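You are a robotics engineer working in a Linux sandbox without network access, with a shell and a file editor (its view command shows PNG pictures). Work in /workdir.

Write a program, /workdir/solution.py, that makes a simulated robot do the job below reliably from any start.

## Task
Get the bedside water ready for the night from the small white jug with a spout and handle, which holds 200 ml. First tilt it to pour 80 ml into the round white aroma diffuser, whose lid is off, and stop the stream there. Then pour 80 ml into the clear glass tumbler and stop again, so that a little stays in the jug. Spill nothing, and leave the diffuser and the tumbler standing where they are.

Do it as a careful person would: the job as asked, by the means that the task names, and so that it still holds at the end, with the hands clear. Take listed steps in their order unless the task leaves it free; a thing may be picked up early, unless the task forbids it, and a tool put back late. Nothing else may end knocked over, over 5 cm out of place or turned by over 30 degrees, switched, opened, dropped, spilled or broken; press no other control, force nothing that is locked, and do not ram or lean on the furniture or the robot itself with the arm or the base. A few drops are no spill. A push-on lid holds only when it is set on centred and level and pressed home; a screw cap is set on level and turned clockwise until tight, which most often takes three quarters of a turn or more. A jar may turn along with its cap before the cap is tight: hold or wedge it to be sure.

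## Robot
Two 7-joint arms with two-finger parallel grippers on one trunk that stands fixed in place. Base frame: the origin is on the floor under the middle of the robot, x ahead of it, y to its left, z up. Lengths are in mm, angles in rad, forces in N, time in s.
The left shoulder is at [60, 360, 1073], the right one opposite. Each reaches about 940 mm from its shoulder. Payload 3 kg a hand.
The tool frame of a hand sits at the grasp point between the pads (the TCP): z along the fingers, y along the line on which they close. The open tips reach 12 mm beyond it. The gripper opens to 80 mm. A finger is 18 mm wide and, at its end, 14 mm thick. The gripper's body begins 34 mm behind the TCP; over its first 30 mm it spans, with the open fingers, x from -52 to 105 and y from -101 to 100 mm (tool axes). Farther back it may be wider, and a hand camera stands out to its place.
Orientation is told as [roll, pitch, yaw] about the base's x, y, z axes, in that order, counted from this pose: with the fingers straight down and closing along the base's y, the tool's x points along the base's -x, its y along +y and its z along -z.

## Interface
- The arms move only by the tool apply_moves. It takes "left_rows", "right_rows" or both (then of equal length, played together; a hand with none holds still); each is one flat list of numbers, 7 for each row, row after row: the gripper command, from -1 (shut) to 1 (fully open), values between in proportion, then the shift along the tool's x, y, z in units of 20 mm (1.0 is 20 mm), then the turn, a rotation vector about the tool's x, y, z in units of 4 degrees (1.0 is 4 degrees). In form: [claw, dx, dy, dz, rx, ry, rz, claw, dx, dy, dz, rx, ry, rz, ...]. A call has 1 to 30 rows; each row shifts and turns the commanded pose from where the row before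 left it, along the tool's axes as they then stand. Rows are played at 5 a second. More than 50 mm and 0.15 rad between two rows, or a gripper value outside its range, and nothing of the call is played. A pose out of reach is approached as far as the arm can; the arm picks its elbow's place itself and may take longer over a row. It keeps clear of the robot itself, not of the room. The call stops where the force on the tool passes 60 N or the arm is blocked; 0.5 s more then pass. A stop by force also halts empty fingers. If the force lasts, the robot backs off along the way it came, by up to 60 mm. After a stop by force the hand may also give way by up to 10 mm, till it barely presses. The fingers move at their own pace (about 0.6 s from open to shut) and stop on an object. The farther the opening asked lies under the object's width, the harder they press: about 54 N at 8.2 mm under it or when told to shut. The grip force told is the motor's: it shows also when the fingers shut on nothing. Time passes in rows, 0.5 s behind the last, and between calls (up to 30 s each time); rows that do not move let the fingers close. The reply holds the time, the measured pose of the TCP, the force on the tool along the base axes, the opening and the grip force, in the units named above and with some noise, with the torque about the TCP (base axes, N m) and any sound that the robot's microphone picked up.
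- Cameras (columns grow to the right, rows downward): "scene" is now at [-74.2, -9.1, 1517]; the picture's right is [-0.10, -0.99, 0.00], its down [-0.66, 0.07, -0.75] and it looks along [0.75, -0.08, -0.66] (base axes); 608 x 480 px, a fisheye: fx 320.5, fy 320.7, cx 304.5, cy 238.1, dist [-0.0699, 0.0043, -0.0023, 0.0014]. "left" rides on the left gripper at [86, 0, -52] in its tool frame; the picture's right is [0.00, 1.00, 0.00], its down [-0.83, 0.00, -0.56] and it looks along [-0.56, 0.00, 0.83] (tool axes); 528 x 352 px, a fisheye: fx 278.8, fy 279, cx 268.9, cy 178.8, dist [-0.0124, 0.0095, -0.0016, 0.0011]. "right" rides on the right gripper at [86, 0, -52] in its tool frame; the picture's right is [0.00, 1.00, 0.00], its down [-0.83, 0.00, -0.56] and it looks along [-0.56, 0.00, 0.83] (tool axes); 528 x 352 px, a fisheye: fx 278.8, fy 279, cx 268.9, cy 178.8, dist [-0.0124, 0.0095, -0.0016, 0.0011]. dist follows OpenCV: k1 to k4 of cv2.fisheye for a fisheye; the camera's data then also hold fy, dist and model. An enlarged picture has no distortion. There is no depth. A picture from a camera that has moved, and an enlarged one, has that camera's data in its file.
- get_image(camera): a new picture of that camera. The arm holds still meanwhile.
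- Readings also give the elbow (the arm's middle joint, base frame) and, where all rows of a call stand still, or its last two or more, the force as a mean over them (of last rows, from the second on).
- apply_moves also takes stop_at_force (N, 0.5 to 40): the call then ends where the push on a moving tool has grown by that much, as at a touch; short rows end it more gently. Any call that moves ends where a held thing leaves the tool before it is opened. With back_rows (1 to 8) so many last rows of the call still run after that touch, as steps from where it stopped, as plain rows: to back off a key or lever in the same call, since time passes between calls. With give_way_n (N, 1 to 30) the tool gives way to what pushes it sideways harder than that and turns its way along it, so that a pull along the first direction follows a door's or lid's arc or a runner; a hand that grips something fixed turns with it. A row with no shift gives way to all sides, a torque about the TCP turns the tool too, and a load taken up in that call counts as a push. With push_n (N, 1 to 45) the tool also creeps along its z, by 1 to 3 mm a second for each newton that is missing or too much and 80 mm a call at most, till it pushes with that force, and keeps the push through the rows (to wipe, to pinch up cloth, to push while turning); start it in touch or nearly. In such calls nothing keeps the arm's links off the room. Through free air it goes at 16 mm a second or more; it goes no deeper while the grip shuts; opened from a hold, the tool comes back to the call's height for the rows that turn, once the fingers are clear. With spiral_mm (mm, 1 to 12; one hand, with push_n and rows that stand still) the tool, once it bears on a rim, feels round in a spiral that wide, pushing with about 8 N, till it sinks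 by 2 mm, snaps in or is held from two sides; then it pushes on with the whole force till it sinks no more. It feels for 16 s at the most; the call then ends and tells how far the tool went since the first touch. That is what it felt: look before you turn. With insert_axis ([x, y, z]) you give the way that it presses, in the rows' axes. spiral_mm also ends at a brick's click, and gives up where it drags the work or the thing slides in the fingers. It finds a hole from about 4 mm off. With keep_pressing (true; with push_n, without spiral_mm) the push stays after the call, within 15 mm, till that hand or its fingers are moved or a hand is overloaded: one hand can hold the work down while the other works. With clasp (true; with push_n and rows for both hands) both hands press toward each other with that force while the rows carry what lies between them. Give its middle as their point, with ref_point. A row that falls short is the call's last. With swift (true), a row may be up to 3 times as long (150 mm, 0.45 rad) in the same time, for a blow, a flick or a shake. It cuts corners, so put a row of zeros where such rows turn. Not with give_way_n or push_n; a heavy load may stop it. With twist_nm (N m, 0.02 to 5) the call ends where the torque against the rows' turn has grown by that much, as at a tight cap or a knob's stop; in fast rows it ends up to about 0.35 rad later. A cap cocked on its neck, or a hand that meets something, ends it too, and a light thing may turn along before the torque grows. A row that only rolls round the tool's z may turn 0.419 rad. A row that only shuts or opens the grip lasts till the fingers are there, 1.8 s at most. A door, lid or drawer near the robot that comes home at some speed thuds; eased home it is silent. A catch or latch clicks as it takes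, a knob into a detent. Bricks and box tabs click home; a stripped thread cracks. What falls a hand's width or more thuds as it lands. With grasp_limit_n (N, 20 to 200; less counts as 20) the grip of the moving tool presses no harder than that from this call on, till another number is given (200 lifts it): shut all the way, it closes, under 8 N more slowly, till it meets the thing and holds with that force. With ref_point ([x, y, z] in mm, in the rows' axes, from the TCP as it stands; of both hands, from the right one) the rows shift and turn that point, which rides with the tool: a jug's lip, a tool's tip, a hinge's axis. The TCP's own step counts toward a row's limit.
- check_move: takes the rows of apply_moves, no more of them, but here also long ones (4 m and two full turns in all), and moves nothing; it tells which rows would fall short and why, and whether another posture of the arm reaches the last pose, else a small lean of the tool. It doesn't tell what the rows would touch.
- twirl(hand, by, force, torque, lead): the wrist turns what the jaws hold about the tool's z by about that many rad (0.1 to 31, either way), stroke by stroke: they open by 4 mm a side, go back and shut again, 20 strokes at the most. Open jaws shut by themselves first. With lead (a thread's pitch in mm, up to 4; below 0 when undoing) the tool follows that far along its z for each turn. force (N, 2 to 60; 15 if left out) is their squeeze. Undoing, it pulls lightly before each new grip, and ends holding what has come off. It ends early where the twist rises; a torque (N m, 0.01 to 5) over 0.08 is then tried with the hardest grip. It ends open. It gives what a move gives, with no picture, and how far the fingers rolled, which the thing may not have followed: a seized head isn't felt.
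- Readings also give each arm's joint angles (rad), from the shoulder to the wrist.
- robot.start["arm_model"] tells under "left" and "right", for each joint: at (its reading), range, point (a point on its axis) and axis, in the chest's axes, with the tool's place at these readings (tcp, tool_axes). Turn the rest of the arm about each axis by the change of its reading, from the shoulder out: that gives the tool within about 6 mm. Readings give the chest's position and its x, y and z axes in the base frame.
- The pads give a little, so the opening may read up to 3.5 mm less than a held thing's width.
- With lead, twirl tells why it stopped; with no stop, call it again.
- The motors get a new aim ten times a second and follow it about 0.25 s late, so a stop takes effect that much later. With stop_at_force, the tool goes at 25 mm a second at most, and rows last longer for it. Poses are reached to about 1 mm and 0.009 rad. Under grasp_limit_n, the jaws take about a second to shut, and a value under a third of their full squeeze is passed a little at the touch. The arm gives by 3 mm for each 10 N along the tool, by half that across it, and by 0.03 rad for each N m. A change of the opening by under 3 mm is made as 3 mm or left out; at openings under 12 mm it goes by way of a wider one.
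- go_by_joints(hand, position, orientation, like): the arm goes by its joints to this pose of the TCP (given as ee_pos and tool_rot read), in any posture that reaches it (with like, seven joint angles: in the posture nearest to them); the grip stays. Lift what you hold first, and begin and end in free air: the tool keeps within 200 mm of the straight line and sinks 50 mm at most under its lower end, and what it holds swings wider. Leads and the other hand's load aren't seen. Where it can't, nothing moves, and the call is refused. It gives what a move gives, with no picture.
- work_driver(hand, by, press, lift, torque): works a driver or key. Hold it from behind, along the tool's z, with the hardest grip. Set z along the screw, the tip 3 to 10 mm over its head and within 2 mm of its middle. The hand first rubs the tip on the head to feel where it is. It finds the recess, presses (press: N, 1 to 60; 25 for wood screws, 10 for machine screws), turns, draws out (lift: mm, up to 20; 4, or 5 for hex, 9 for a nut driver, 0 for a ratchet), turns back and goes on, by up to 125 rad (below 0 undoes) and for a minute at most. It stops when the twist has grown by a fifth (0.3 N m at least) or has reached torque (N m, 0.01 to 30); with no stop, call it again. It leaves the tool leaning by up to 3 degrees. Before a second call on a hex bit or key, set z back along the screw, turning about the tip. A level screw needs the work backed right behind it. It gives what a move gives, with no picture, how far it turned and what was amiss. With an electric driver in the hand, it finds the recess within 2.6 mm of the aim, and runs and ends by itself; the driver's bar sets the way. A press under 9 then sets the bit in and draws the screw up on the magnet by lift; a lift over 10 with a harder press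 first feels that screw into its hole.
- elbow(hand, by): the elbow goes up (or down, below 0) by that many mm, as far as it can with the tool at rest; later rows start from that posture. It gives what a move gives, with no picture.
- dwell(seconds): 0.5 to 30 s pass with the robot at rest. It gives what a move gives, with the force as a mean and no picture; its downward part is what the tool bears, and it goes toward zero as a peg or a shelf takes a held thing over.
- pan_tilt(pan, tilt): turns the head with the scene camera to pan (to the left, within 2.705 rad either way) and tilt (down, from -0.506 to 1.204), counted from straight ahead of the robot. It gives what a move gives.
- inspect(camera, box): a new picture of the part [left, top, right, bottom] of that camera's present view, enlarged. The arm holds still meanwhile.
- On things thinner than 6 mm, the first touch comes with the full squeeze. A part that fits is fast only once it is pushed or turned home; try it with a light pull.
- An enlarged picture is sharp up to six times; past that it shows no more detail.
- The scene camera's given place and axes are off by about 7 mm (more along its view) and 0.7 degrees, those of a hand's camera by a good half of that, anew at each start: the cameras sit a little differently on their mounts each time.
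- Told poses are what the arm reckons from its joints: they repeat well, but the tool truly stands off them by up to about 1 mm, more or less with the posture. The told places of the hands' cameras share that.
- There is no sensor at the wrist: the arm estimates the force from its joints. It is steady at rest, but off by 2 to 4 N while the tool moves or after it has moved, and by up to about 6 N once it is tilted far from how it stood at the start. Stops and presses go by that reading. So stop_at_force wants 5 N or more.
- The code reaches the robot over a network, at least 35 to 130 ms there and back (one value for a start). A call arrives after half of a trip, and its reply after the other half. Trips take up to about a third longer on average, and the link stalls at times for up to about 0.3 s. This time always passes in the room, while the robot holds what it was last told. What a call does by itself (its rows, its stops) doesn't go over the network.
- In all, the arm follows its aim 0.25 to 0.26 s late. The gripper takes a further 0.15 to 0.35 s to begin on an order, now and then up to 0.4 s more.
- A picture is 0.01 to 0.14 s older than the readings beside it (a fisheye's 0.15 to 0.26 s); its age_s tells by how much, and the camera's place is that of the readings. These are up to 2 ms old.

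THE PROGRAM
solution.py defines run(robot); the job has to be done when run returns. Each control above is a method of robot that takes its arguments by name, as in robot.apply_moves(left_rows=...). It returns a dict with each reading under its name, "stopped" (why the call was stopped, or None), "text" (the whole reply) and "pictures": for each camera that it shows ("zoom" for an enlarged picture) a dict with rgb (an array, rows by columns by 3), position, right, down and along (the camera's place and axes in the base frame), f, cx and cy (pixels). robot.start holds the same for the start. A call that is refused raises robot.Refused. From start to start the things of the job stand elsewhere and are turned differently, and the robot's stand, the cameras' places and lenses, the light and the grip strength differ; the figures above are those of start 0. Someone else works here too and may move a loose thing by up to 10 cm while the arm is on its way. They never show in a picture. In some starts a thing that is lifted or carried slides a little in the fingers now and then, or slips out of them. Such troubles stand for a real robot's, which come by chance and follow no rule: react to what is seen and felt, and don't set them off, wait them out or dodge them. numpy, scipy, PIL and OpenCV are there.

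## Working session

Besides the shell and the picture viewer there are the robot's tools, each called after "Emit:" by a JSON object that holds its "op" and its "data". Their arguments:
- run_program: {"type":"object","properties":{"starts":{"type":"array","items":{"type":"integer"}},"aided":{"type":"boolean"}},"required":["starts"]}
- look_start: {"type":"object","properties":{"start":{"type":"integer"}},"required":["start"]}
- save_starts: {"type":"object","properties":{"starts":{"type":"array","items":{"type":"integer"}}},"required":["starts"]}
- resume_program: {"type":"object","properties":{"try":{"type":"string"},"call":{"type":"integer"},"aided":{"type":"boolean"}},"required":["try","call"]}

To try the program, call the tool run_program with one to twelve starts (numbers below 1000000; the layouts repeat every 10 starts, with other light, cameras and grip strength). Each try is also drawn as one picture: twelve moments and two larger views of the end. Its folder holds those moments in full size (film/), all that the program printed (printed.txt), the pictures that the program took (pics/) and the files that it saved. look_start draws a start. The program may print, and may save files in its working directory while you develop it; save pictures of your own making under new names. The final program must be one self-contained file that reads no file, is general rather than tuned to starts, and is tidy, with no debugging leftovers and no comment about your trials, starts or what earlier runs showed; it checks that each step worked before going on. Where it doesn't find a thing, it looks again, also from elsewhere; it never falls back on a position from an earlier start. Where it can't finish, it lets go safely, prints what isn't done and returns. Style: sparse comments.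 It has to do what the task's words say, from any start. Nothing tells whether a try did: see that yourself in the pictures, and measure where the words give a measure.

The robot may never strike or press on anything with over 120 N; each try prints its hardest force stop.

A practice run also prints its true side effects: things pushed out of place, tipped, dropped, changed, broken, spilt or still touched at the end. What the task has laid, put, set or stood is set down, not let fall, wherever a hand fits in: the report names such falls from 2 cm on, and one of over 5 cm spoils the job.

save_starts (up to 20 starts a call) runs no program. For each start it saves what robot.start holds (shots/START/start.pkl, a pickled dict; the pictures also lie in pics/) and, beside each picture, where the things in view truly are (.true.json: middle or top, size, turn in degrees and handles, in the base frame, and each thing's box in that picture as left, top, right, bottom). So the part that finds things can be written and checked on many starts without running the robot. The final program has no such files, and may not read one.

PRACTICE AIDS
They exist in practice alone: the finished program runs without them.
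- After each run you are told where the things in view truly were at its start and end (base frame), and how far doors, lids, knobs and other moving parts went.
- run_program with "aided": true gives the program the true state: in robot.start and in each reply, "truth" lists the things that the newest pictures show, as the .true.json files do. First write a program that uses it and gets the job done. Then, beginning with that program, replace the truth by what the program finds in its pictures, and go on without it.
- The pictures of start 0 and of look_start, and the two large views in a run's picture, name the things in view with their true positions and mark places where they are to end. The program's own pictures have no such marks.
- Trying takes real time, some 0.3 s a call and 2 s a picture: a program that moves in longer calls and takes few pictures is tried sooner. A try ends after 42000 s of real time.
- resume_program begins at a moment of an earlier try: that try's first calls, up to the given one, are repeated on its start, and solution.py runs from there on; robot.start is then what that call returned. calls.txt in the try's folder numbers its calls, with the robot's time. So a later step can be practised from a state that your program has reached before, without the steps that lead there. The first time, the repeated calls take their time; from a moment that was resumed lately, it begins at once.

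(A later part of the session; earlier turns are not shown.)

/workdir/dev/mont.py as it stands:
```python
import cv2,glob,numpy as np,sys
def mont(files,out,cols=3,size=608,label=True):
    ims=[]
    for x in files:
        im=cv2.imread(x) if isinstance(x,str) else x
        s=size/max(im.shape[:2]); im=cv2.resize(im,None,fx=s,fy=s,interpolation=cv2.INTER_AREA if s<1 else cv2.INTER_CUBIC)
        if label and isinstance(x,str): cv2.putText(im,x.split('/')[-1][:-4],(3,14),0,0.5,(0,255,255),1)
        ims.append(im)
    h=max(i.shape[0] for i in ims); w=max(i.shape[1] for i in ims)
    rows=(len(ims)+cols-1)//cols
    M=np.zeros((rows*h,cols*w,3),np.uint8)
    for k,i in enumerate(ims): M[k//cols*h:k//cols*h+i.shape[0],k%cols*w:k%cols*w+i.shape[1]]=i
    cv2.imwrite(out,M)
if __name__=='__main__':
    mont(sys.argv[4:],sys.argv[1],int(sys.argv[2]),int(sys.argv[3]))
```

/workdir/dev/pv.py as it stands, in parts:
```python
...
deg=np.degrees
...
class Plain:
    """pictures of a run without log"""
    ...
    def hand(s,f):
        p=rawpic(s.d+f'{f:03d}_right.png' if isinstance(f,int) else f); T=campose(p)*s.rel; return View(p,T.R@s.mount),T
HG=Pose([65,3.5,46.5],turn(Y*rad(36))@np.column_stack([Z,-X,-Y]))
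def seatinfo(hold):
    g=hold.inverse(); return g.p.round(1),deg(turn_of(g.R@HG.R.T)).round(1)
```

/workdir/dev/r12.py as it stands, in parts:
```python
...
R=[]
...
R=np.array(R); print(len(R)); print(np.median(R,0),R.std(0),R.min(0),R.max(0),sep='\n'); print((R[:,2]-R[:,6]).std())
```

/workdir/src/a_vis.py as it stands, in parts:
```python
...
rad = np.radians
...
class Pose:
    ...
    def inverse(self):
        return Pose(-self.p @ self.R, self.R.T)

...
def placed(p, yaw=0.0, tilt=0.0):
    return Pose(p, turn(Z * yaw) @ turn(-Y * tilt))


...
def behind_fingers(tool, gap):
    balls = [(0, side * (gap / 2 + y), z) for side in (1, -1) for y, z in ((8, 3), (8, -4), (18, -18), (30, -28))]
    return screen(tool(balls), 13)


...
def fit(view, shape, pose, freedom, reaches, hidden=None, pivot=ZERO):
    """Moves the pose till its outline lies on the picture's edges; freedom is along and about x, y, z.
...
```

```bash
cd /workdir && cut -c1-260 runs/026_start47/trace.txt | tail -50; P=runs/026_start47/pics; python dev/mont.py /tmp/m.png 3 528 $P/059_right.png $P/062_right.png $P/064_right.png $P/065_right.png $P/066_right.png $P/076_zoom.png; cat runs/026_start47/calls.txt | tail -32 | cut -c1-150
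```

```text
     [470.0, -174.0, 651.0] 2 180.0
60.1 [425.7, -176.7, 649.2] [1.583, 0.969, 0.014] 8.4 28.8 [1.3, 0.4, -7.9] [0.18, 0.45, 0.27] [471.0, -173.0, 651.0] 2 180.0 [] None
     [471.0, -173.0, 651.0] 2 180.0
60.9 [426.5, -177.2, 649.4] [1.583, 0.967, 0.014] 8.4 29.3 [0.5, -0.8, -7.6] [0.14, 0.48, 0.21] [472.0, -174.0, 651.0] 2 180.0 [] None
     [472.0, -174.0, 651.0] 2 180.0
61.7 [427.5, -177.6, 649.6] [1.583, 0.967, 0.014] 8.4 28.7 [1.3, -1.2, -8.0] [0.18, 0.53, 0.29] [473.0, -174.0, 651.0] 2 180.0 [] None
     [473.0, -174.0, 651.0] 2 180.0
62.5 [428.4, -177.7, 649.9] [1.583, 0.967, 0.014] 8.4 29.1 [1.3, -1.2, -7.6] [0.14, 0.54, 0.26] [474.0, -174.0, 652.0] 2 180.0 [] None
     [474.0, -174.0, 652.0] 2 180.0
63.3 [430.2, -177.5, 650.0] [1.583, 0.969, 0.014] 8.4 29.3 [0.7, -0.5, -7.0] [0.06, 0.56, 0.24] [476.0, -174.0, 651.0] 2 180.0 [] None
     [476.0, -174.0, 651.0] 2 180.0
64.1 [431.2, -177.6, 650.3] [1.583, 0.967, 0.014] 8.4 29.1 [0.5, -1.3, -6.4] [0.02, 0.55, 0.18] [477.0, -174.0, 652.0] 2 180.0 [] None
     [477.0, -174.0, 652.0] 2 180.0
64.9 [432.1, -176.8, 650.4] [1.583, 0.969, 0.014] 8.4 29.7 [0.6, -1.1, -5.3] [-0.18, 0.54, 0.18] [478.0, -173.0, 652.0] 2 180.0 [] None
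     [478.0, -173.0, 652.0] 2 180.0
65.8 [433.9, -176.9, 650.7] [1.583, 0.969, 0.014] 8.4 28.9 [0.1, -1.5, -5.2] [-0.2, 0.5, 0.13] [479.0, -173.0, 652.0] 2 180.0 [] None
     [479.0, -173.0, 652.0] 2 180.0
66.6 [434.6, -177.4, 650.8] [1.583, 0.969, 0.014] 21.8 2.5 [0.8, -1.3, -6.1] [-0.14, 0.44, 0.11] [472.0, -173.0, 630.0] 36 -180.0 [] None
     [471.0, -173.0, 628.0] 38 -180.0
clock: 66.6
left_ee_pos: [430.3, 189.9, 1089.1]
left_tool_rot: [-0.002, 0.0, 0.002]
left_force: [0.4, -1.3, 1.6]
left_ft_torque: [0.12, 0.03, 0.18]
left_finger_gap: 80.0
left_grip_force: 0.0
left_joint angles: [0.356, -0.445, 0.068, 2.477, 0.033, 1.108, 0.405]
left_elbow: [0.1, 376.1, 1394.1]
right_ee_pos: [434.6, -177.4, 650.8]
right_tool_rot: [1.583, 0.969, 0.014]
right_force: [0.8, -1.3, -6.1]
right_ft_torque: [-0.14, 0.44, 0.11]
right_finger_gap: 21.8
right_grip_force: 2.5
right_joint angles: [-0.754, 1.333, 0.536, 2.087, 0.988, 1.016, -0.504]
right_elbow: [324.9, -551.1, 1077.9]
right joints allow a turn about the tool's z of: [2.618, -3.491]
chest position: [0.0, 0.0, 1073.0]
chest axes: [[1.0, 0.0, -0.0001], [0.0, 1.0, 0.0], [0.0001, 0.0, 1.0]]
head pan, tilt: [-0.099, 0.949]
     [470.0, -173.0, 627.0] 40 -180.0
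     [479.0, -173.0, 653.0] 5 -180.0
     [479.0, -173.0, 650.0] 6 -179.0
     [479.0, -172.0, 652.0] 3 -179.0
     [479.0, -172.0, 653.0] 3 -178.0
     [479.0, -172.0, 653.0] 3 -178.0
67.8 [435.9, -177.2, 651.2] [1.583, 0.966, 0.014] 8.6 29.0 [0.7, -0.2, -6.7] [0.0, 0.49, 0.14] [480.0, -172.0, 653.0] 3 -178.0 [] None
68.5 [437.2, -177.4, 651.6] [1.583, 0.966, 0.014] 8.6 28.9 [0.4, -0.3, -6.4] [-0.05, 0.48, 0.08] [481.0, -172.0, 654.0] 3 -178.0 [] None
69.3 [438.1, -177.5, 651.8] [1.583, 0.966, 0.014] 8.6 29.0 [-0.6, -0.8, -7.2] [0.02, 0.51, 0.03] [482.0, -173.0, 654.0] 3 -178.0 [] None
end q 0.98 tilt 2.9 seat [62.9  4.3 46. ] rot [-1.5  1.6 -0.8] gap 8.6 true [482.0, -173.0, 654.0] 3 -178.0
34 59.3 s apply_moves
35 59.4 s get_image
36 60.1 s apply_moves
37 60.2 s get_image
38 60.9 s apply_moves
39 61.0 s get_image
40 61.7 s apply_moves
41 61.8 s get_image
42 62.5 s apply_moves
43 62.6 s get_image
44 63.3 s apply_moves
45 63.4 s get_image
46 64.1 s apply_moves
47 64.2 s get_image
48 64.9 s apply_moves
49 65.0 s get_image
50 65.8 s apply_moves
51 65.8 s get_image
52 66.6 s apply_moves
53 66.6 s get_image
54 66.7 s get_image
55 66.8 s get_image
56 66.9 s get_image
57 66.9 s get_image
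58 67.0 s get_image
59 67.0 s get_image
60 67.8 s apply_moves
61 68.5 s apply_moves
62 69.3 s apply_moves
63 69.3 s get_image
64 70.0 s get_image
65 70.0 s inspect
```

View /tmp/m.png

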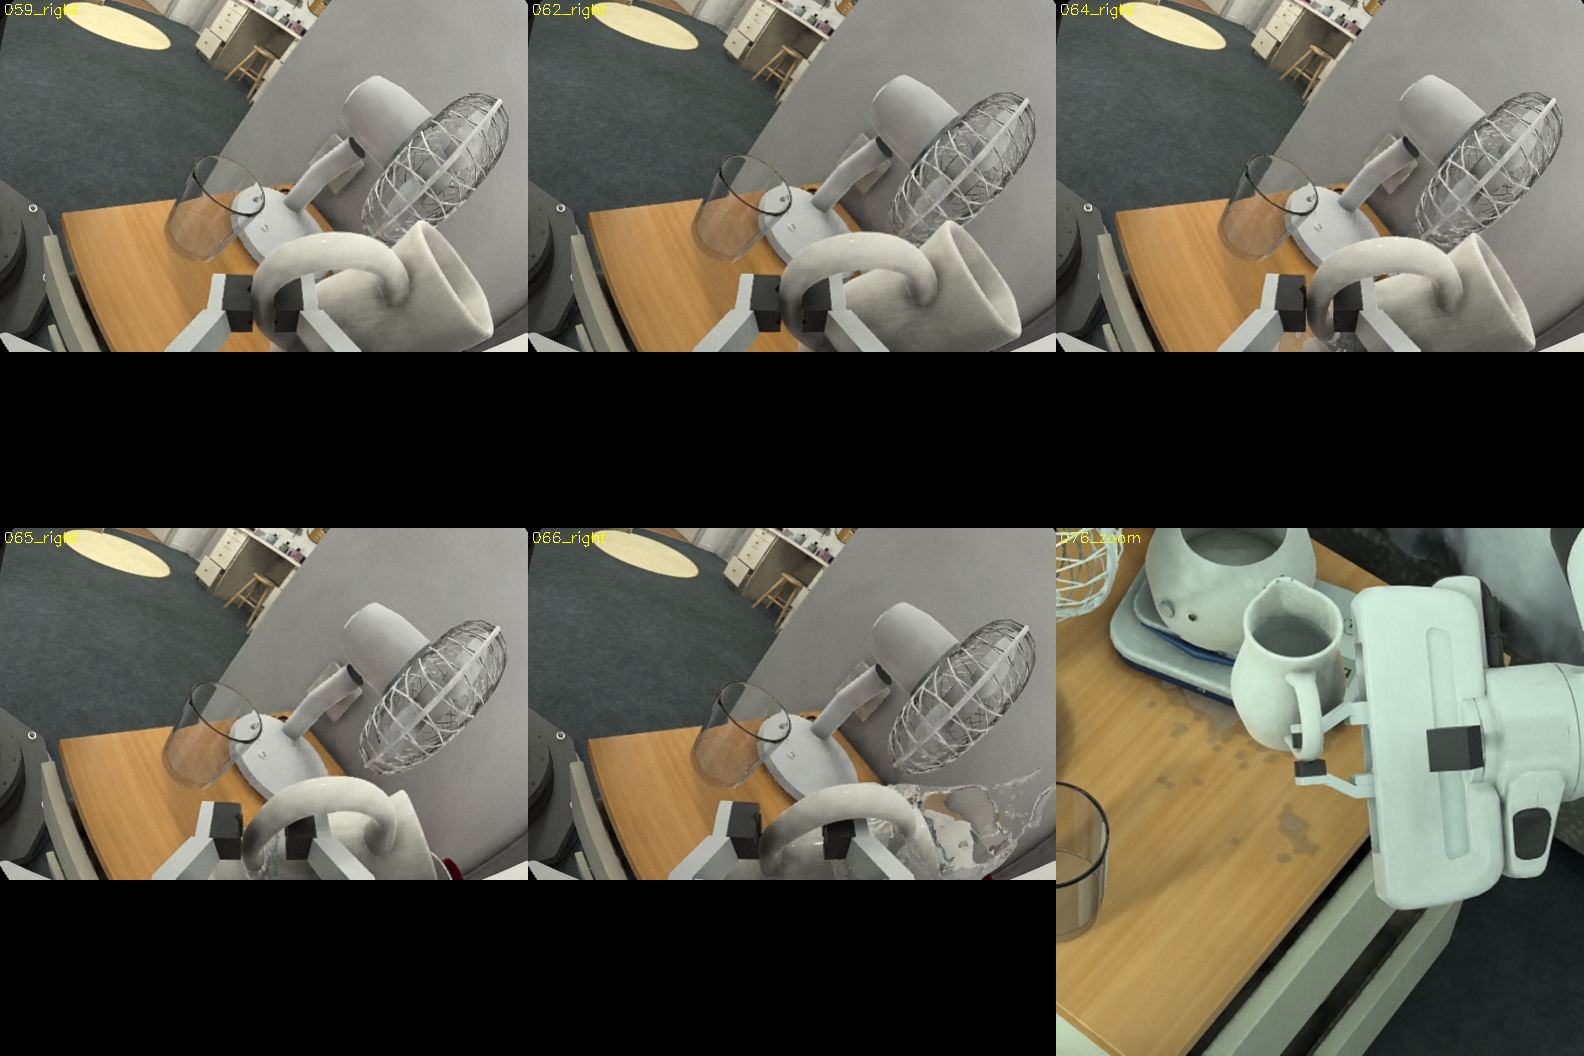

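```bash
cd /workdir && ls runs/022_start40 runs/022_start40/film; for s in 40 41 42 43 44 45 46 47 48 49; do echo "== $s"; cat runs/022_start$s/printed.txt; tail -1 runs/022_start$s/calls.txt; done
```

```text
runs/022_start40:
calls.txt
film
film.png
pics
printed.txt
solution.py

runs/022_start40/film:
00_0s.png
01_8s.png
02_23s.png
03_33s.png
04_49s.png
05_59s.png
06_72s.png
07_85s.png
08_97s.png
09_103s.png
10_120s.png
11_128s.png
== 40
The level in the tumbler shows about 77 ml
Done: 80 of 80 ml poured into the diffuser
Done: 79 of 80 ml poured into the tumbler
76 127.5 s apply_moves
== 41
The level in the tumbler shows about 74 ml
Done: 80 of 80 ml poured into the diffuser
Done: 81 of 80 ml poured into the tumbler
76 116.3 s apply_moves
== 42
The level in the tumbler shows about 80 ml
Done: 79 of 80 ml poured into the diffuser
Done: 80 of 80 ml poured into the tumbler
76 127.1 s apply_moves
== 43
The level in the tumbler shows about 84 ml
Done: 83 of 80 ml poured into the diffuser
Done: 81 of 80 ml poured into the tumbler
76 130.7 s apply_moves
== 44
The level in the tumbler shows about 81 ml
Done: 79 of 80 ml poured into the diffuser
Done: 81 of 80 ml poured into the tumbler
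76 122.1 s apply_moves
== 45
The level in the tumbler shows about 82 ml
Done: 78 of 80 ml poured into the diffuser
Done: 79 of 80 ml poured into the tumbler
85 129.8 s apply_moves
== 46
Interrupted: the jug is not seen in the fingers
The level in the tumbler shows about 80 ml
Done: 78 of 80 ml poured into the diffuser
Done: 81 of 80 ml poured into the tumbler
117 197.2 s apply_moves
== 47
Interrupted: the jug is not seen in the fingers
The level in the tumbler shows about 75 ml
Done: 80 of 80 ml poured into the diffuser
Done: 80 of 80 ml poured into the tumbler
107 183.1 s apply_moves
== 48
The level in the tumbler shows about 77 ml
Done: 83 of 80 ml poured into the diffuser
Done: 80 of 80 ml poured into the tumbler
76 135.0 s apply_moves
== 49
The level in the tumbler shows about 80 ml
Done: 83 of 80 ml poured into the diffuser
Done: 79 of 80 ml poured into the tumbler
76 127.2 s apply_moves
```

```bash
cd /workdir && F=""; for s in 40 41 42 43 44 45 46 47 48 49; do f=$(ls runs/022_start$s/pics/*_zoom.png | tail -1); cp $f /tmp/e$s.png; F="$F /tmp/e$s.png"; done; python dev/mont.py /tmp/m.png 5 380 $F;  F=""; for s in 40 41 42 43 44 45 46 47 48 49; do f=$(ls runs/022_start$s/film/*.png | tail -1); cp $f /tmp/f$s.png; F="$F /tmp/f$s.png"; done; python dev/mont.py /tmp/m2.png 4 480 $F; cat runs/022_start47/calls.txt | sed -n 22,50p
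```

```text
22 43.5 s apply_moves
23 46.9 s apply_moves
24 48.8 s apply_moves
25 48.9 s get_image
26 52.8 s apply_moves
27 52.8 s get_image
28 54.4 s apply_moves
29 54.5 s get_image
30 56.9 s apply_moves
31 57.0 s get_image
32 59.4 s apply_moves
33 59.5 s get_image
34 59.6 s get_image
35 62.9 s apply_moves
36 65.0 s apply_moves
37 65.0 s get_image
38 65.3 s get_image
39 67.1 s apply_moves
40 68.9 s apply_moves
41 71.0 s apply_moves
42 71.1 s get_image
43 72.8 s apply_moves
44 77.3 s apply_moves
45 80.7 s apply_moves
46 82.1 s go_by_joints
47 83.1 s pan_tilt
48 84.2 s dwell
49 84.2 s get_image
50 84.3 s inspect
```

View /tmp/m.png

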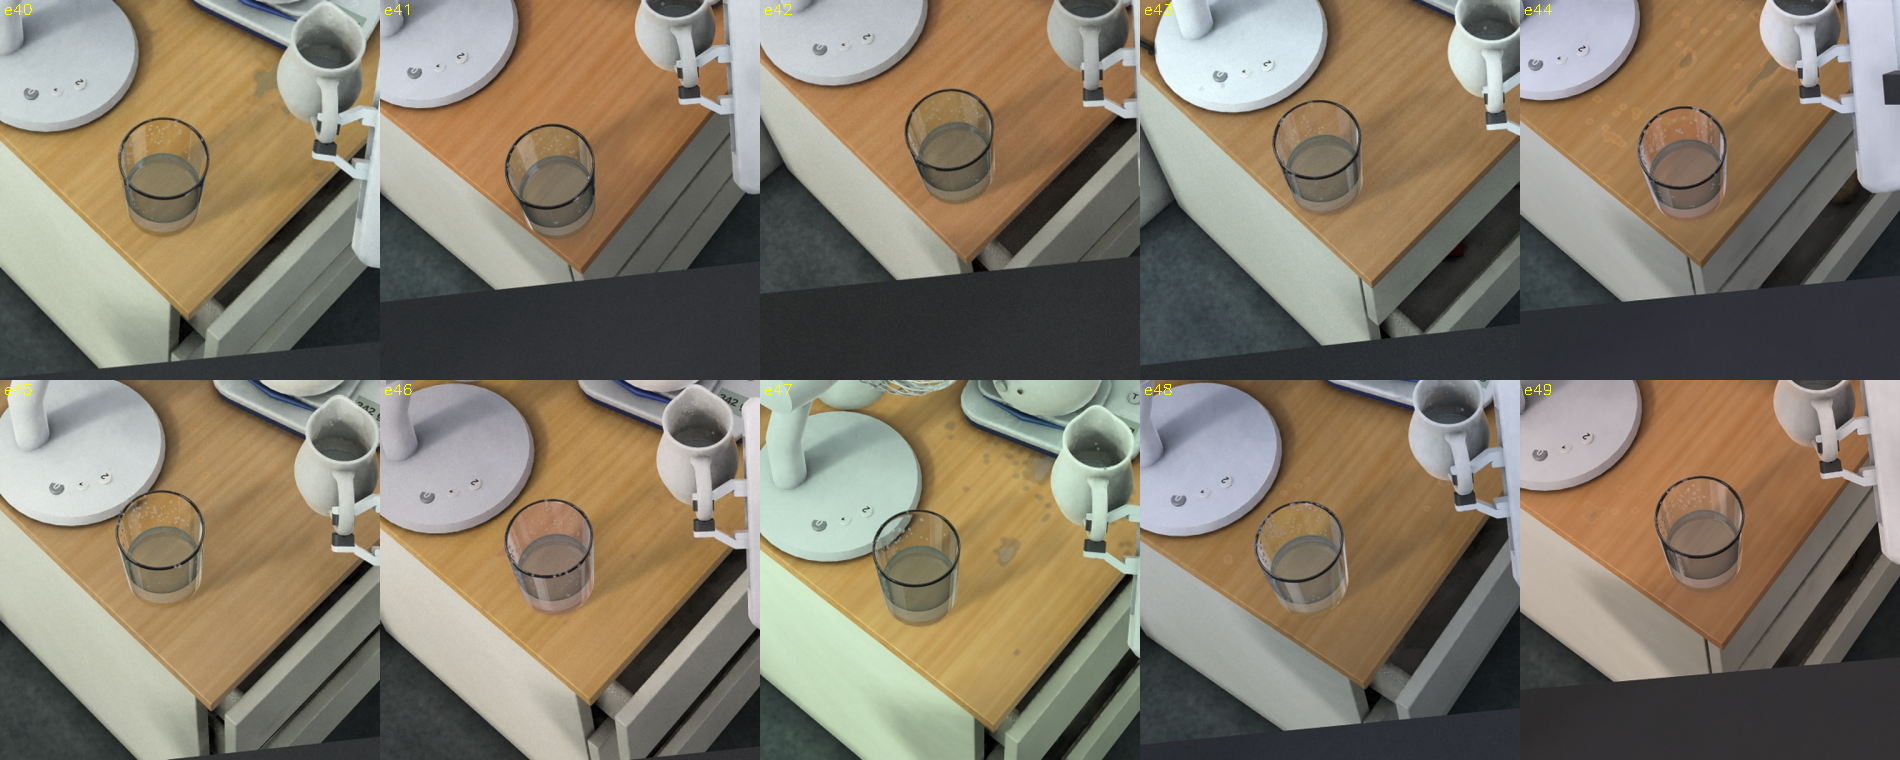

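View /tmp/m2.png

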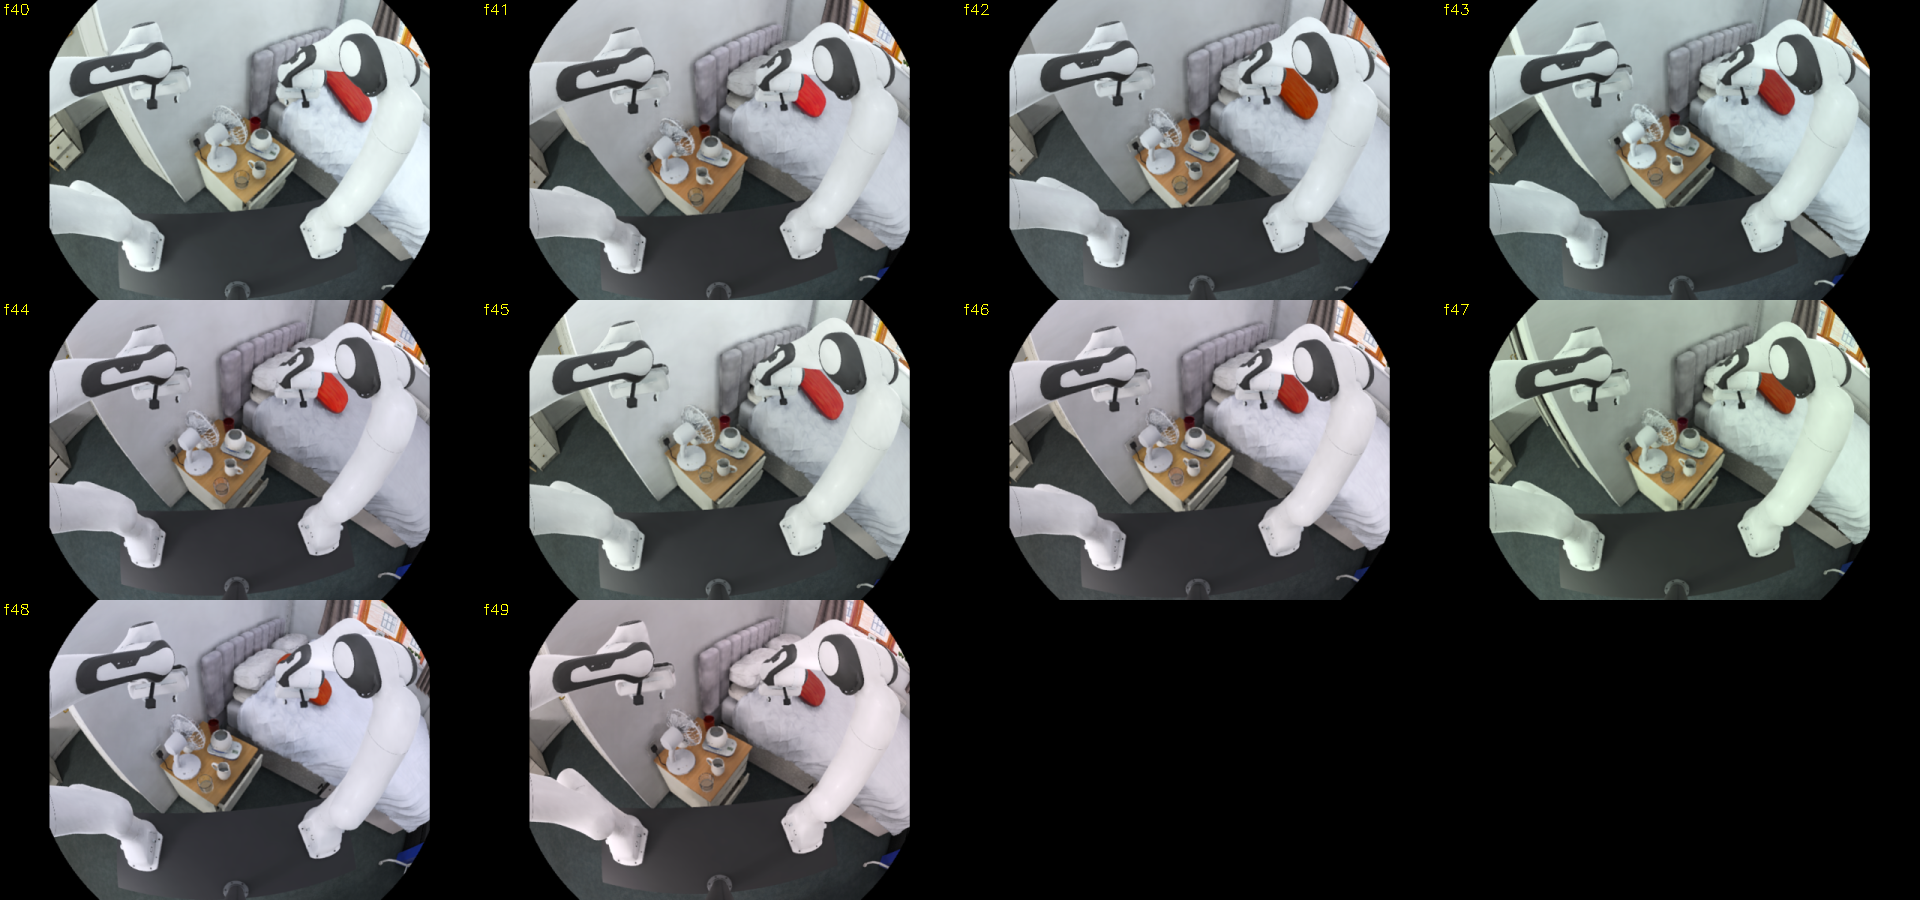

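```bash
cd /workdir && ls runs/022_start40/pics/*.png | tr '\n' ' ' | sed 's#runs/022_start40/pics/##g'; echo; python dev/mont.py /tmp/m.png 4 470 $(ls runs/022_start40/pics/*_zoom.png | tail -n +2 | sed -n '1p;2p;4p;5p') $(ls runs/022_start44/pics/*_zoom.png | tail -n +2| sed -n '1p;2p;4p;5p') $(ls runs/022_start49/pics/*_zoom.png | tail -n +2| sed -n '1p;2p;4p;5p'); cat dev/pv.py; cat dev/s1.py
```

```text
000_left.png 000_right.png 000_scene.png 007_scene.png 008_zoom.png 012_right.png 014_right.png 017_right.png 025_right.png 031_right.png 033_right.png 036_right.png 038_right.png 040_right.png 042_zoom.png 044_right.png 045_zoom.png 048_right.png 049_zoom.png 052_zoom.png 053_right.png 056_right.png 057_zoom.png 061_right.png 063_right.png 067_right.png 069_zoom.png 072_right.png 077_right.png 081_right.png 084_right.png 092_right.png 
import sys,pickle,os
sys.path.insert(0,'/workdir/src'); sys.path.insert(0,'/workdir/dev')
import a_vis as V
from a_vis import *
from mont import mont
import time
deg=np.degrees
np.set_printoptions(precision=2,suppress=True,linewidth=200)
def getlog(d,tags=None):
    L=pickle.load(open(f'/workdir/runs/{d}/log.pkl','rb')); B={}
    for e in L:
        e['T']={t['name']:t for t in e['truth'] or []}
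        if tags is None or e['tag'] in tags: e['pic']['rgb']=cv2.imdecode(e['pic']['rgb'],1)
        e['tool']=Pose(*e['right']); B[e['tag']]=e
    return B
def truths(B):
    T={}
    for e in list(B.values())[::-1]: T.update(e['T'])
    tz=T['tumbler']['foot_top_z'][0]
    return tz,placed(np.r_[T['aroma diffuser']['centre'][:2],tz]),placed(np.r_[T['tumbler']['centre'][:2],tz]),rad(T['aroma diffuser']['yaw']+180)
def tjug(e,tz):
    j=e['T']['milk jug']; a=rad(j['yaw']); return placed(np.r_[j['centre'][:2],tz]-19*heading(a),a)
def draw(view,items,size=520,hidden=None,pad=15):
    O=[outline(view,s,p,hidden) for s,p in items]
    uv=view.project(np.vstack([o[0] for o in O])); c=(uv.min(0)+uv.max(0))/2; h=(uv.max(0)-uv.min(0)).max()/2+pad; k=size/2/h
    M=np.array([[k,0,size/2-k*c[0]],[0,k,size/2-k*c[1]]])
    im=cv2.warpAffine(np.clip(view.raw[...,::-1]*215,0,255).astype(np.uint8),M,(size,size),flags=cv2.INTER_CUBIC)
    for o in O:
        P,m,kd=o[:3]
        for a,b,q in zip(view.project(P),view.project(P+2*m),kd):
            a=(M@np.r_[a,1]*16).astype(int); b=(M@np.r_[b,1]*16).astype(int)
            cv2.line(im,tuple(a),tuple(b),{1:(0,0,255),-1:(255,0,0),0:(0,200,0),2:(255,0,255)}[q],1,cv2.LINE_AA,4)
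    return im
DOWN=np.diag([-1.,1,-1])
def newlog(d):
    L=pickle.load(open(f'/workdir/runs/{d}/log.pkl','rb'))
    for e in L:
        e['T']={t['name']:t for t in e['truth'] or []}; e['pic']['rgb']=cv2.imdecode(e['pic']['rgb'],1)
        r=e['r']; e['tool']=Pose(r['right_ee_pos'],Rotation.from_euler('xyz',r['right_tool_rot']).as_matrix()@DOWN); e['gap']=r['right_finger_gap']
        s=e['state']; P=lambda x:Pose(*x) if x else None
        e['at']={k:P(v) for k,v in s['at'].items()}; e['hold']=P(s['hold']); e['table']=P(s['table'])
        e['bgr']=e['pic']['rgb'][...,::-1]
    return L
def vw(e): return View(e['pic'],e['tool'].R@e['state']['mount'] if e['tag'].endswith('right') else he(e))
def he(e,name='tumbler'):
    h=e['state']['head_error']; return h.get(name,ZERO) if isinstance(h,dict) else h
import json,glob
def rawpic(f):
    p=json.load(open(f[:-4]+'.json')); p['rgb']=cv2.imread(f)[...,::-1].copy(); return p
def campose(p):
    u,_,vt=np.linalg.svd(np.array([p['right'],p['down'],p['along']])); return Pose(p['position'],(u@vt).T)
class Plain:
    """pictures of a run without log"""
    def __init__(s,d):
        s.d=f'/workdir/runs/{d}/pics/'; st=pickle.load(open(f"/workdir/shots/{d.split('start')[1]}/start.pkl",'rb'))
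        T=Pose(st['right_ee_pos'],Rotation.from_euler('xyz',st['right_tool_rot']).as_matrix()@DOWN)
        s.rel=campose(st['pictures']['right']).inverse()*T
        s.rights=sorted(glob.glob(s.d+'*_right.png'))[1:]; s.zooms=sorted(glob.glob(s.d+'*_zoom.png'))
        s.mount=camera_offset([(p,campose(p)*s.rel,79.8) for p in map(rawpic,s.rights[:2])])
    def hand(s,f):
        p=rawpic(s.d+f'{f:03d}_right.png' if isinstance(f,int) else f); T=campose(p)*s.rel; return View(p,T.R@s.mount),T
HG=Pose([65,3.5,46.5],turn(Y*rad(36))@np.column_stack([Z,-X,-Y]))
def seatinfo(hold):
    g=hold.inverse(); return g.p.round(1),deg(turn_of(g.R@HG.R.T)).round(1)
from pv import *
from itertools import product
ims=[]
for d,fs in (('022_start46',(36,38,43,88)),('022_start47',(36,38,40,46))):
    R=Plain(d); print(d,R.mount)
    for f in fs:
        v,T=R.hand(f); hid=behind_fingers(T,8.6); res=[]
        for dz,dx,sl,ry in product((0,7,14),(-6,0,6),(-8,0,8,16),(-12,0,12)):
            g=T*Pose([dx,0,dz],turn(Y*rad(ry)))*HG.inverse()*placed(HG.p,0,rad(sl))*Pose(-HG.p)
            res.append(fit(v,held_jug_shape,g,[6,6,6,.2,.2,.2],(8,5,3,2,1.5,1,.7),hid,HG.p))
        res.sort(key=lambda r:-r[1])
        for j,q in res[:3]:
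            h=T.inverse()*j; print(' ',f,round(q,2),'tilt',deg(j.tilt).round(1),'roll',deg(np.arcsin(j.R[2,1])).round(1),*seatinfo(h),'handle pt in tool',h(HG.p).round(1),'rot tool',deg(turn_of(h.R@HG.R)).round(1),sum(r[1]>res[0][1]-.08 for r in res))
        ims.append(draw(v,[(held_jug_shape,res[0][0])],490,hid))
mont(ims,'/tmp/m1.png',4,490)
```

View /tmp/m.png

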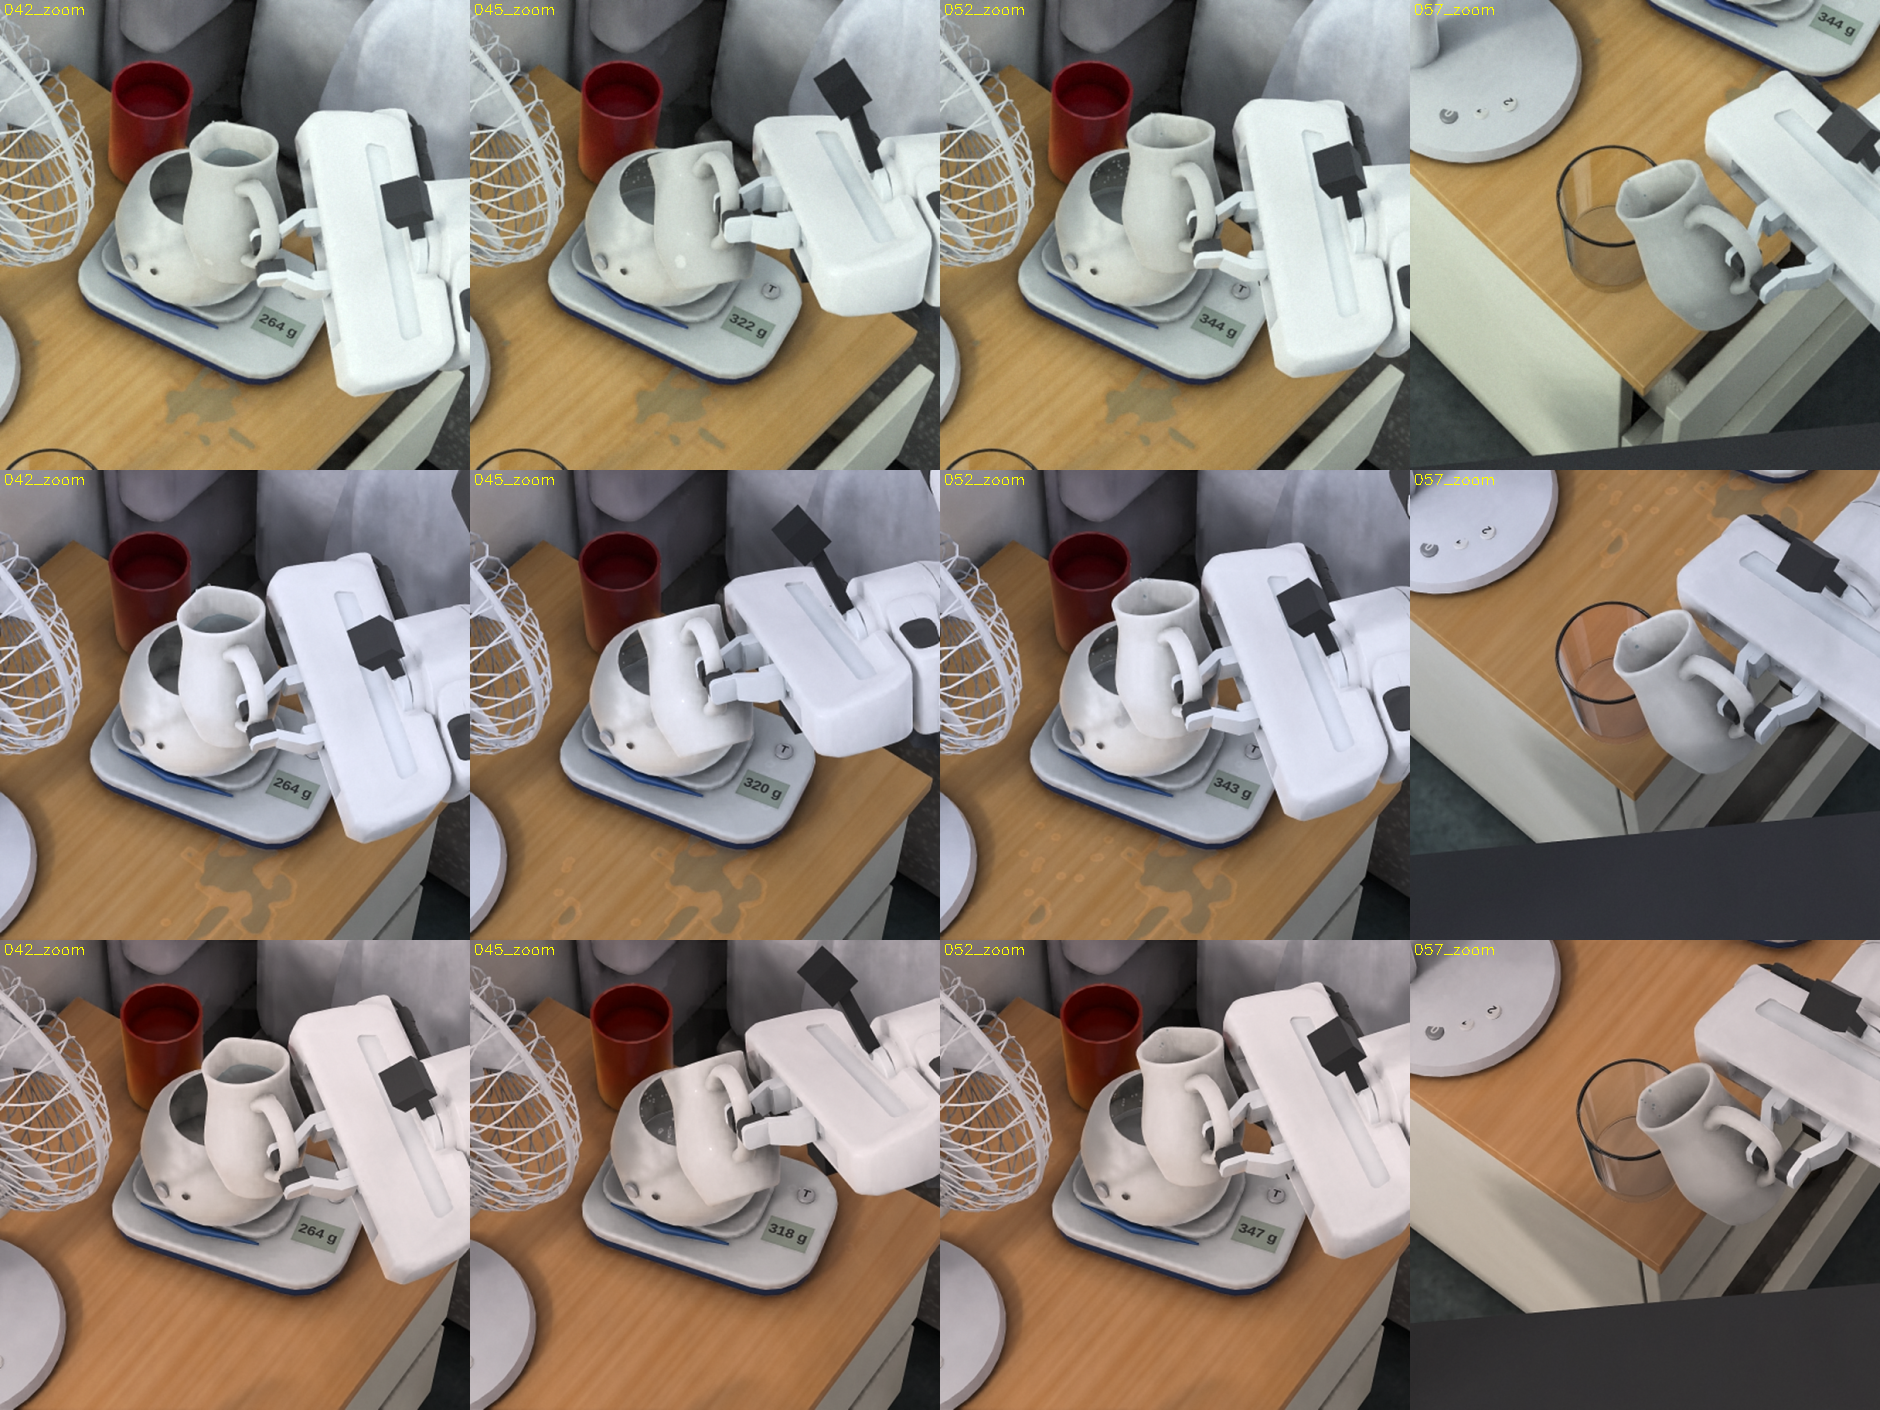

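```bash
cd /workdir && F=""; for s in 40 44; do for n in 025 033 036 038 040; do F="$F runs/022_start$s/pics/${n}_right.png"; done; F="$F runs/022_start$s/film/05*.png"; done; python dev/mont.py /tmp/m.png 3 620 $F; cat > dev/s2.py <<'E'
from pv import *
from itertools import product
for s in range(40,50):
    d=f'022_start{s}'; R=Plain(d); print(d)
    fs=[f for f in R.rights if abs(R.hand(f)[1].R[2,2])<0.3][1:9]
    for f in fs:
        v,T=R.hand(f); hid=behind_fingers(T,8.6); res=[]
        for dx,sl in product((-4,0,4,8),(-5,0,5,10)):
            g=T*Pose([dx,0,0])*HG.inverse()*placed(HG.p,0,rad(sl))*Pose(-HG.p)
            res.append(fit(v,held_jug_shape,g,[3,3,3,.1,.1,.1],(8,5,3,1.5,1,.7),hid,HG.p))
        j,q=max(res,key=lambda r:r[1]); h=T.inverse()*j
        print(' ',f[-13:-10],round(q,2),'tilt',deg(j.tilt).round(1),*seatinfo(h),T.p.round())
E
cd dev && OMP_NUM_THREADS=1 python s2.py
```

```text
022_start40
  033 0.9 tilt 1.7 [62.6  3.5 46.3] [ 1.3  1.8 -1.3] [ 369. -210.  548.]
  036 0.95 tilt -0.8 [63.1  3.7 47.6] [-0.  -1.5 -0.1] [ 369. -210.  548.]
  038 0.98 tilt 4.5 [61.7  5.  44.1] [-4.5  2.5 -5.7] [ 368. -210.  655.]
  040 0.98 tilt 20.1 [60.7  3.9 43.1] [-4.3  3.2 -6.4] [ 506. -237.  698.]
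  044 0.77 tilt 56.7 [60.3  3.8 42.5] [-4.1  3.5 -6.6] [ 528. -234.  716.]
  048 0.85 tilt 60.7 [60.5  3.8 42.9] [-4.2  3.2 -6.4] [ 532. -233.  719.]
  053 0.98 tilt 25.9 [60.8  4.  43.3] [-4.5  2.8 -6.3] [ 517. -235.  706.]
  056 1.0 tilt 41.8 [61.7  4.7 43.9] [-4.4  2.4 -6. ] [ 294. -154.  661.]
022_start41
  033 0.93 tilt 1.5 [62.9  3.4 45.7] [ 0.9  1.6 -0.9] [363. -67. 547.]
  036 0.91 tilt -1.3 [63.9  4.4 47.9] [ 0.  -1.4  0.6] [363. -67. 547.]
  038 1.0 tilt -1.0 [63.   3.5 47.1] [ 0.2 -0.7  0. ] [362. -68. 652.]
  041 0.97 tilt 19.8 [63.3  2.9 47.1] [-1.3 -0.1 -1.5] [497. -72. 699.]
  044 0.97 tilt 55.9 [63.3  2.4 46.9] [-3.3 -0.2 -2.9] [520. -67. 719.]
  048 0.94 tilt 59.5 [64.6  3.4 47.8] [-3.9 -0.9 -2.4] [523. -65. 721.]
  053 0.96 tilt 25.1 [65.9  4.6 48.1] [-3.6 -1.1 -2.1] [507. -69. 709.]
  056 0.97 tilt 41.8 [63.4  2.3 46.9] [-3.8 -0.3 -3.8] [231. -27. 663.]
022_start42
  033 0.88 tilt -0.1 [65.1  4.4 46.3] [ 0.3 -0.2  0.4] [350. -75. 551.]
  036 0.86 tilt -1.3 [64.   4.4 47.5] [ 0.4 -1.5  0.4] [350. -75. 551.]
  038 0.92 tilt 0.6 [63.4  3.7 47. ] [ 0.5 -1.   0.2] [351. -75. 657.]
  041 0.9 tilt 19.3 [63.1  3.7 47. ] [ 0.5 -0.9  0.3] [489. -90. 702.]
  044 0.9 tilt 55.4 [64.2  4.4 47.7] [ 0.3 -1.3  0.3] [513. -87. 721.]
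  048 0.91 tilt 60.0 [64.2  4.3 47.8] [ 0.4 -1.4  0.2] [517. -87. 724.]
  053 0.89 tilt 26.0 [63.1  3.5 46.8] [ 0.5 -0.7  0.2] [500. -89. 711.]
  056 0.91 tilt 42.2 [63.4  3.7 47.1] [ 0.5 -1.   0.1] [255. -27. 666.]
022_start43
  033 0.89 tilt -0.7 [65.   3.8 47. ] [ 0.2 -0.4  0.6] [388. -91. 546.]
  036 0.9 tilt -1.9 [64.1  4.3 47.9] [ 0.2 -1.8  0.6] [388. -91. 546.]
  038 0.96 tilt 0.6 [64.   4.2 47.9] [ 0.2 -1.6  0.7] [390. -91. 653.]
  041 0.94 tilt 19.0 [63.4  3.6 47.4] [ 0.2 -1.3  0.4] [ 525. -114.  701.]
  044 0.93 tilt 55.6 [64.8  4.6 48.5] [ 3.3 -1.4  1.1] [ 551. -109.  719.]
  048 0.94 tilt 60.3 [63.3  3.4 47.5] [ 3.6 -0.8  0.7] [ 554. -109.  721.]
  053 0.9 tilt 25.0 [65.1  5.1 48.4] [ 3.4 -1.4  1.2] [ 537. -111.  709.]
  056 0.98 tilt 41.9 [64.6  4.7 48.3] [ 3.5 -1.3  1.2] [309. -17. 664.]
022_start44
  034 0.88 tilt 2.9 [61.3  1.6 44.4] [ 1.5  2.9 -2.7] [376. -85. 548.]
  036 0.87 tilt -0.3 [64.1  3.5 47.4] [-0.2 -0.5 -0.1] [376. -85. 548.]
  038 0.99 tilt 0.6 [63.8  3.5 47.1] [-0.4 -0.3 -0.4] [376. -86. 654.]
  041 0.95 tilt 18.9 [63.1  2.9 46.6] [-0.5  0.1 -0.7] [515. -97. 702.]
  044 0.96 tilt 55.6 [63.3  3.  46.8] [-0.5  0.1 -0.7] [537. -91. 720.]
  048 0.97 tilt 60.4 [63.1  2.8 46.7] [-0.5  0.2 -0.6] [543. -90. 722.]
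  053 0.99 tilt 26.5 [62.1  1.8 45.6] [-0.2  1.  -1.5] [525. -94. 711.]
  056 0.99 tilt 41.2 [64.4  3.5 47.7] [ 0.2 -0.7 -0.4] [261. -59. 664.]
022_start45
  044 0.9 tilt 1.2 [65.2  2.6 47. ] [-0.9  1.4  0.5] [ 379. -157.  539.]
  047 0.91 tilt 0.2 [64.1  2.9 47.4] [-0.5  0.2 -0.2] [ 379. -157.  539.]
  049 0.93 tilt 0.8 [63.2  2.1 46.8] [-0.2  0.6 -0.4] [ 379. -157.  644.]
  052 0.82 tilt 18.9 [63.6  2.6 47. ] [-0.8  0.3 -1.3] [ 514. -181.  693.]
  055 0.96 tilt 55.4 [64.4  2.9 47.5] [-1.2  0.  -1.4] [ 539. -179.  712.]
  059 0.91 tilt 60.2 [64.4  2.9 47.6] [-1.2 -0.1 -1.4] [ 544. -177.  715.]
  064 0.85 tilt 25.4 [64.1  3.2 47.4] [-0.6  0.  -1. ] [ 526. -180.  702.]
  067 0.92 tilt 42.1 [64.3  3.2 47.4] [-0.9 -0.1 -1.3] [326. -82. 657.]
022_start46
  033 0.88 tilt -0.3 [65.3  3.8 47. ] [0.2 0.  0.6] [397. -86. 550.]
  036 0.92 tilt -1.2 [63.4  3.2 47.5] [ 0.1 -1.   0.4] [397. -86. 550.]
  038 0.99 tilt 7.9 [59.8  4.6 41.6] [-2.5  6.1 -5.9] [398. -85. 657.]
  039 0.97 tilt 7.9 [59.7  4.6 41.6] [-2.5  6.1 -5.9] [398. -85. 657.]
  043 0.95 tilt 7.7 [59.8  4.6 41.6] [-2.5  6.1 -5.9] [399. -85. 560.]
  044 0.95 tilt 7.6 [59.8  4.6 41.7] [-2.4  6.  -5.9] [399. -85. 560.]
  049 0.55 tilt 11.3 [62.3  3.6 43.6] [ 2.1  9.9 -0.7] [ 399. -109.  552.]
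  081 0.41 tilt 10.7 [60.8  4.8 43.9] [-1.8 10.3 -2.3] [ 397. -156.  569.]
022_start47
  033 0.96 tilt -0.7 [66.3  4.6 46.9] [-0.5 -0.9  0.9] [ 400. -178.  538.]
  036 0.98 tilt -1.4 [65.3  5.  48.2] [-0.6 -1.5  0.8] [ 400. -177.  539.]
  038 0.95 tilt 1.4 [63.9  3.8 47.4] [-0.5 -0.2  0.5] [ 401. -178.  644.]
  040 0.99 tilt 25.6 [59.   4.4 40.7] [-4.6  6.4 -5.7] [ 540. -192.  692.]
  042 0.99 tilt 25.5 [59.   4.5 40.8] [-4.6  6.3 -5.7] [ 540. -192.  692.]
  046 0.96 tilt 7.0 [59.2  4.5 40.9] [-6.6  6.4 -4.2] [ 402. -177.  548.]
  047 0.97 tilt 7.0 [59.3  4.6 41. ] [-6.5  6.4 -4.2] [ 402. -177.  548.]
  052 0.5 tilt 0.6 [62.2  3.9 44.1] [-1.3  0.6 -1.3] [ 402. -202.  539.]
022_start48
  034 0.91 tilt -0.1 [64.9  3.9 46.2] [-0.6 -0.2 -0.1] [396. -44. 537.]
  037 0.92 tilt -0.6 [63.3  3.3 46.7] [-0.6 -0.7 -0.4] [397. -44. 538.]
  039 0.97 tilt 7.3 [60.   5.3 41.2] [-1.6  5.9 -1.8] [397. -45. 644.]
  042 0.97 tilt 21.1 [58.9  4.2 40.8] [-1.7  6.3 -2.1] [537. -39. 688.]
  045 0.89 tilt 55.4 [60.1  5.3 41.8] [-2.   5.7 -2. ] [556. -32. 706.]
  049 0.91 tilt 60.7 [59.2  4.3 40.8] [-2.2  6.5 -2.4] [560. -31. 708.]
  054 0.97 tilt 26.1 [58.9  4.3 40.8] [-1.7  6.4 -2. ] [547. -35. 694.]
  057 1.0 tilt 41.5 [60.   5.4 41.8] [-1.5  5.8 -1.7] [311.   5. 648.]
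022_start49
  033 0.97 tilt 3.6 [63.2  4.7 45.7] [-0.2  3.7 -0.2] [382. -99. 548.]
  036 0.94 tilt 3.6 [62.7  4.8 46.2] [-0.3  3.6 -0.1] [382. -98. 548.]
  038 0.96 tilt -0.0 [64.4  5.2 47.3] [ 0.2 -0.3  0.6] [382. -98. 654.]
  041 0.97 tilt 18.5 [64.4  5.2 47.4] [ 0.2 -0.3  0.5] [519. -96. 699.]
  044 0.94 tilt 55.3 [63.8  4.6 47.1] [ 0.1 -0.   0.1] [543. -89. 719.]
  048 0.97 tilt 60.7 [63.9  4.6 47.1] [ 0. -0.  0.] [547. -87. 721.]
  053 0.98 tilt 25.4 [63.7  4.6 47. ] [ 0.3 -0.   0.2] [530. -94. 709.]
  056 0.99 tilt 42.1 [64.5  5.3 47.5] [ 0.2 -0.3  0.4] [278. -73. 664.][ WARN:0@0.055] global loadsave.cpp:275 findDecoder imread_('runs/022_start44/pics/033_right.png'): can't open/read file: check file path/integrity
Traceback (most recent call last):
  File "/workdir/dev/mont.py", line 15, in <module>
    mont(sys.argv[4:],sys.argv[1],int(sys.argv[2]),int(sys.argv[3]))
    ~~~~^^^^^^^^^^^^^^^^^^^^^^^^^^^^^^^^^^^^^^^^^^^^^^^^^^^^^^^^^^^^
  File "/workdir/dev/mont.py", line 6, in mont
    s=size/max(im.shape[:2]); im=cv2.resize(im,None,fx=s,fy=s,interpolation=cv2.INTER_AREA if s<1 else cv2.INTER_CUBIC)
               ^^^^^^^^
AttributeError: 'NoneType' object has no attribute 'shape'
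```

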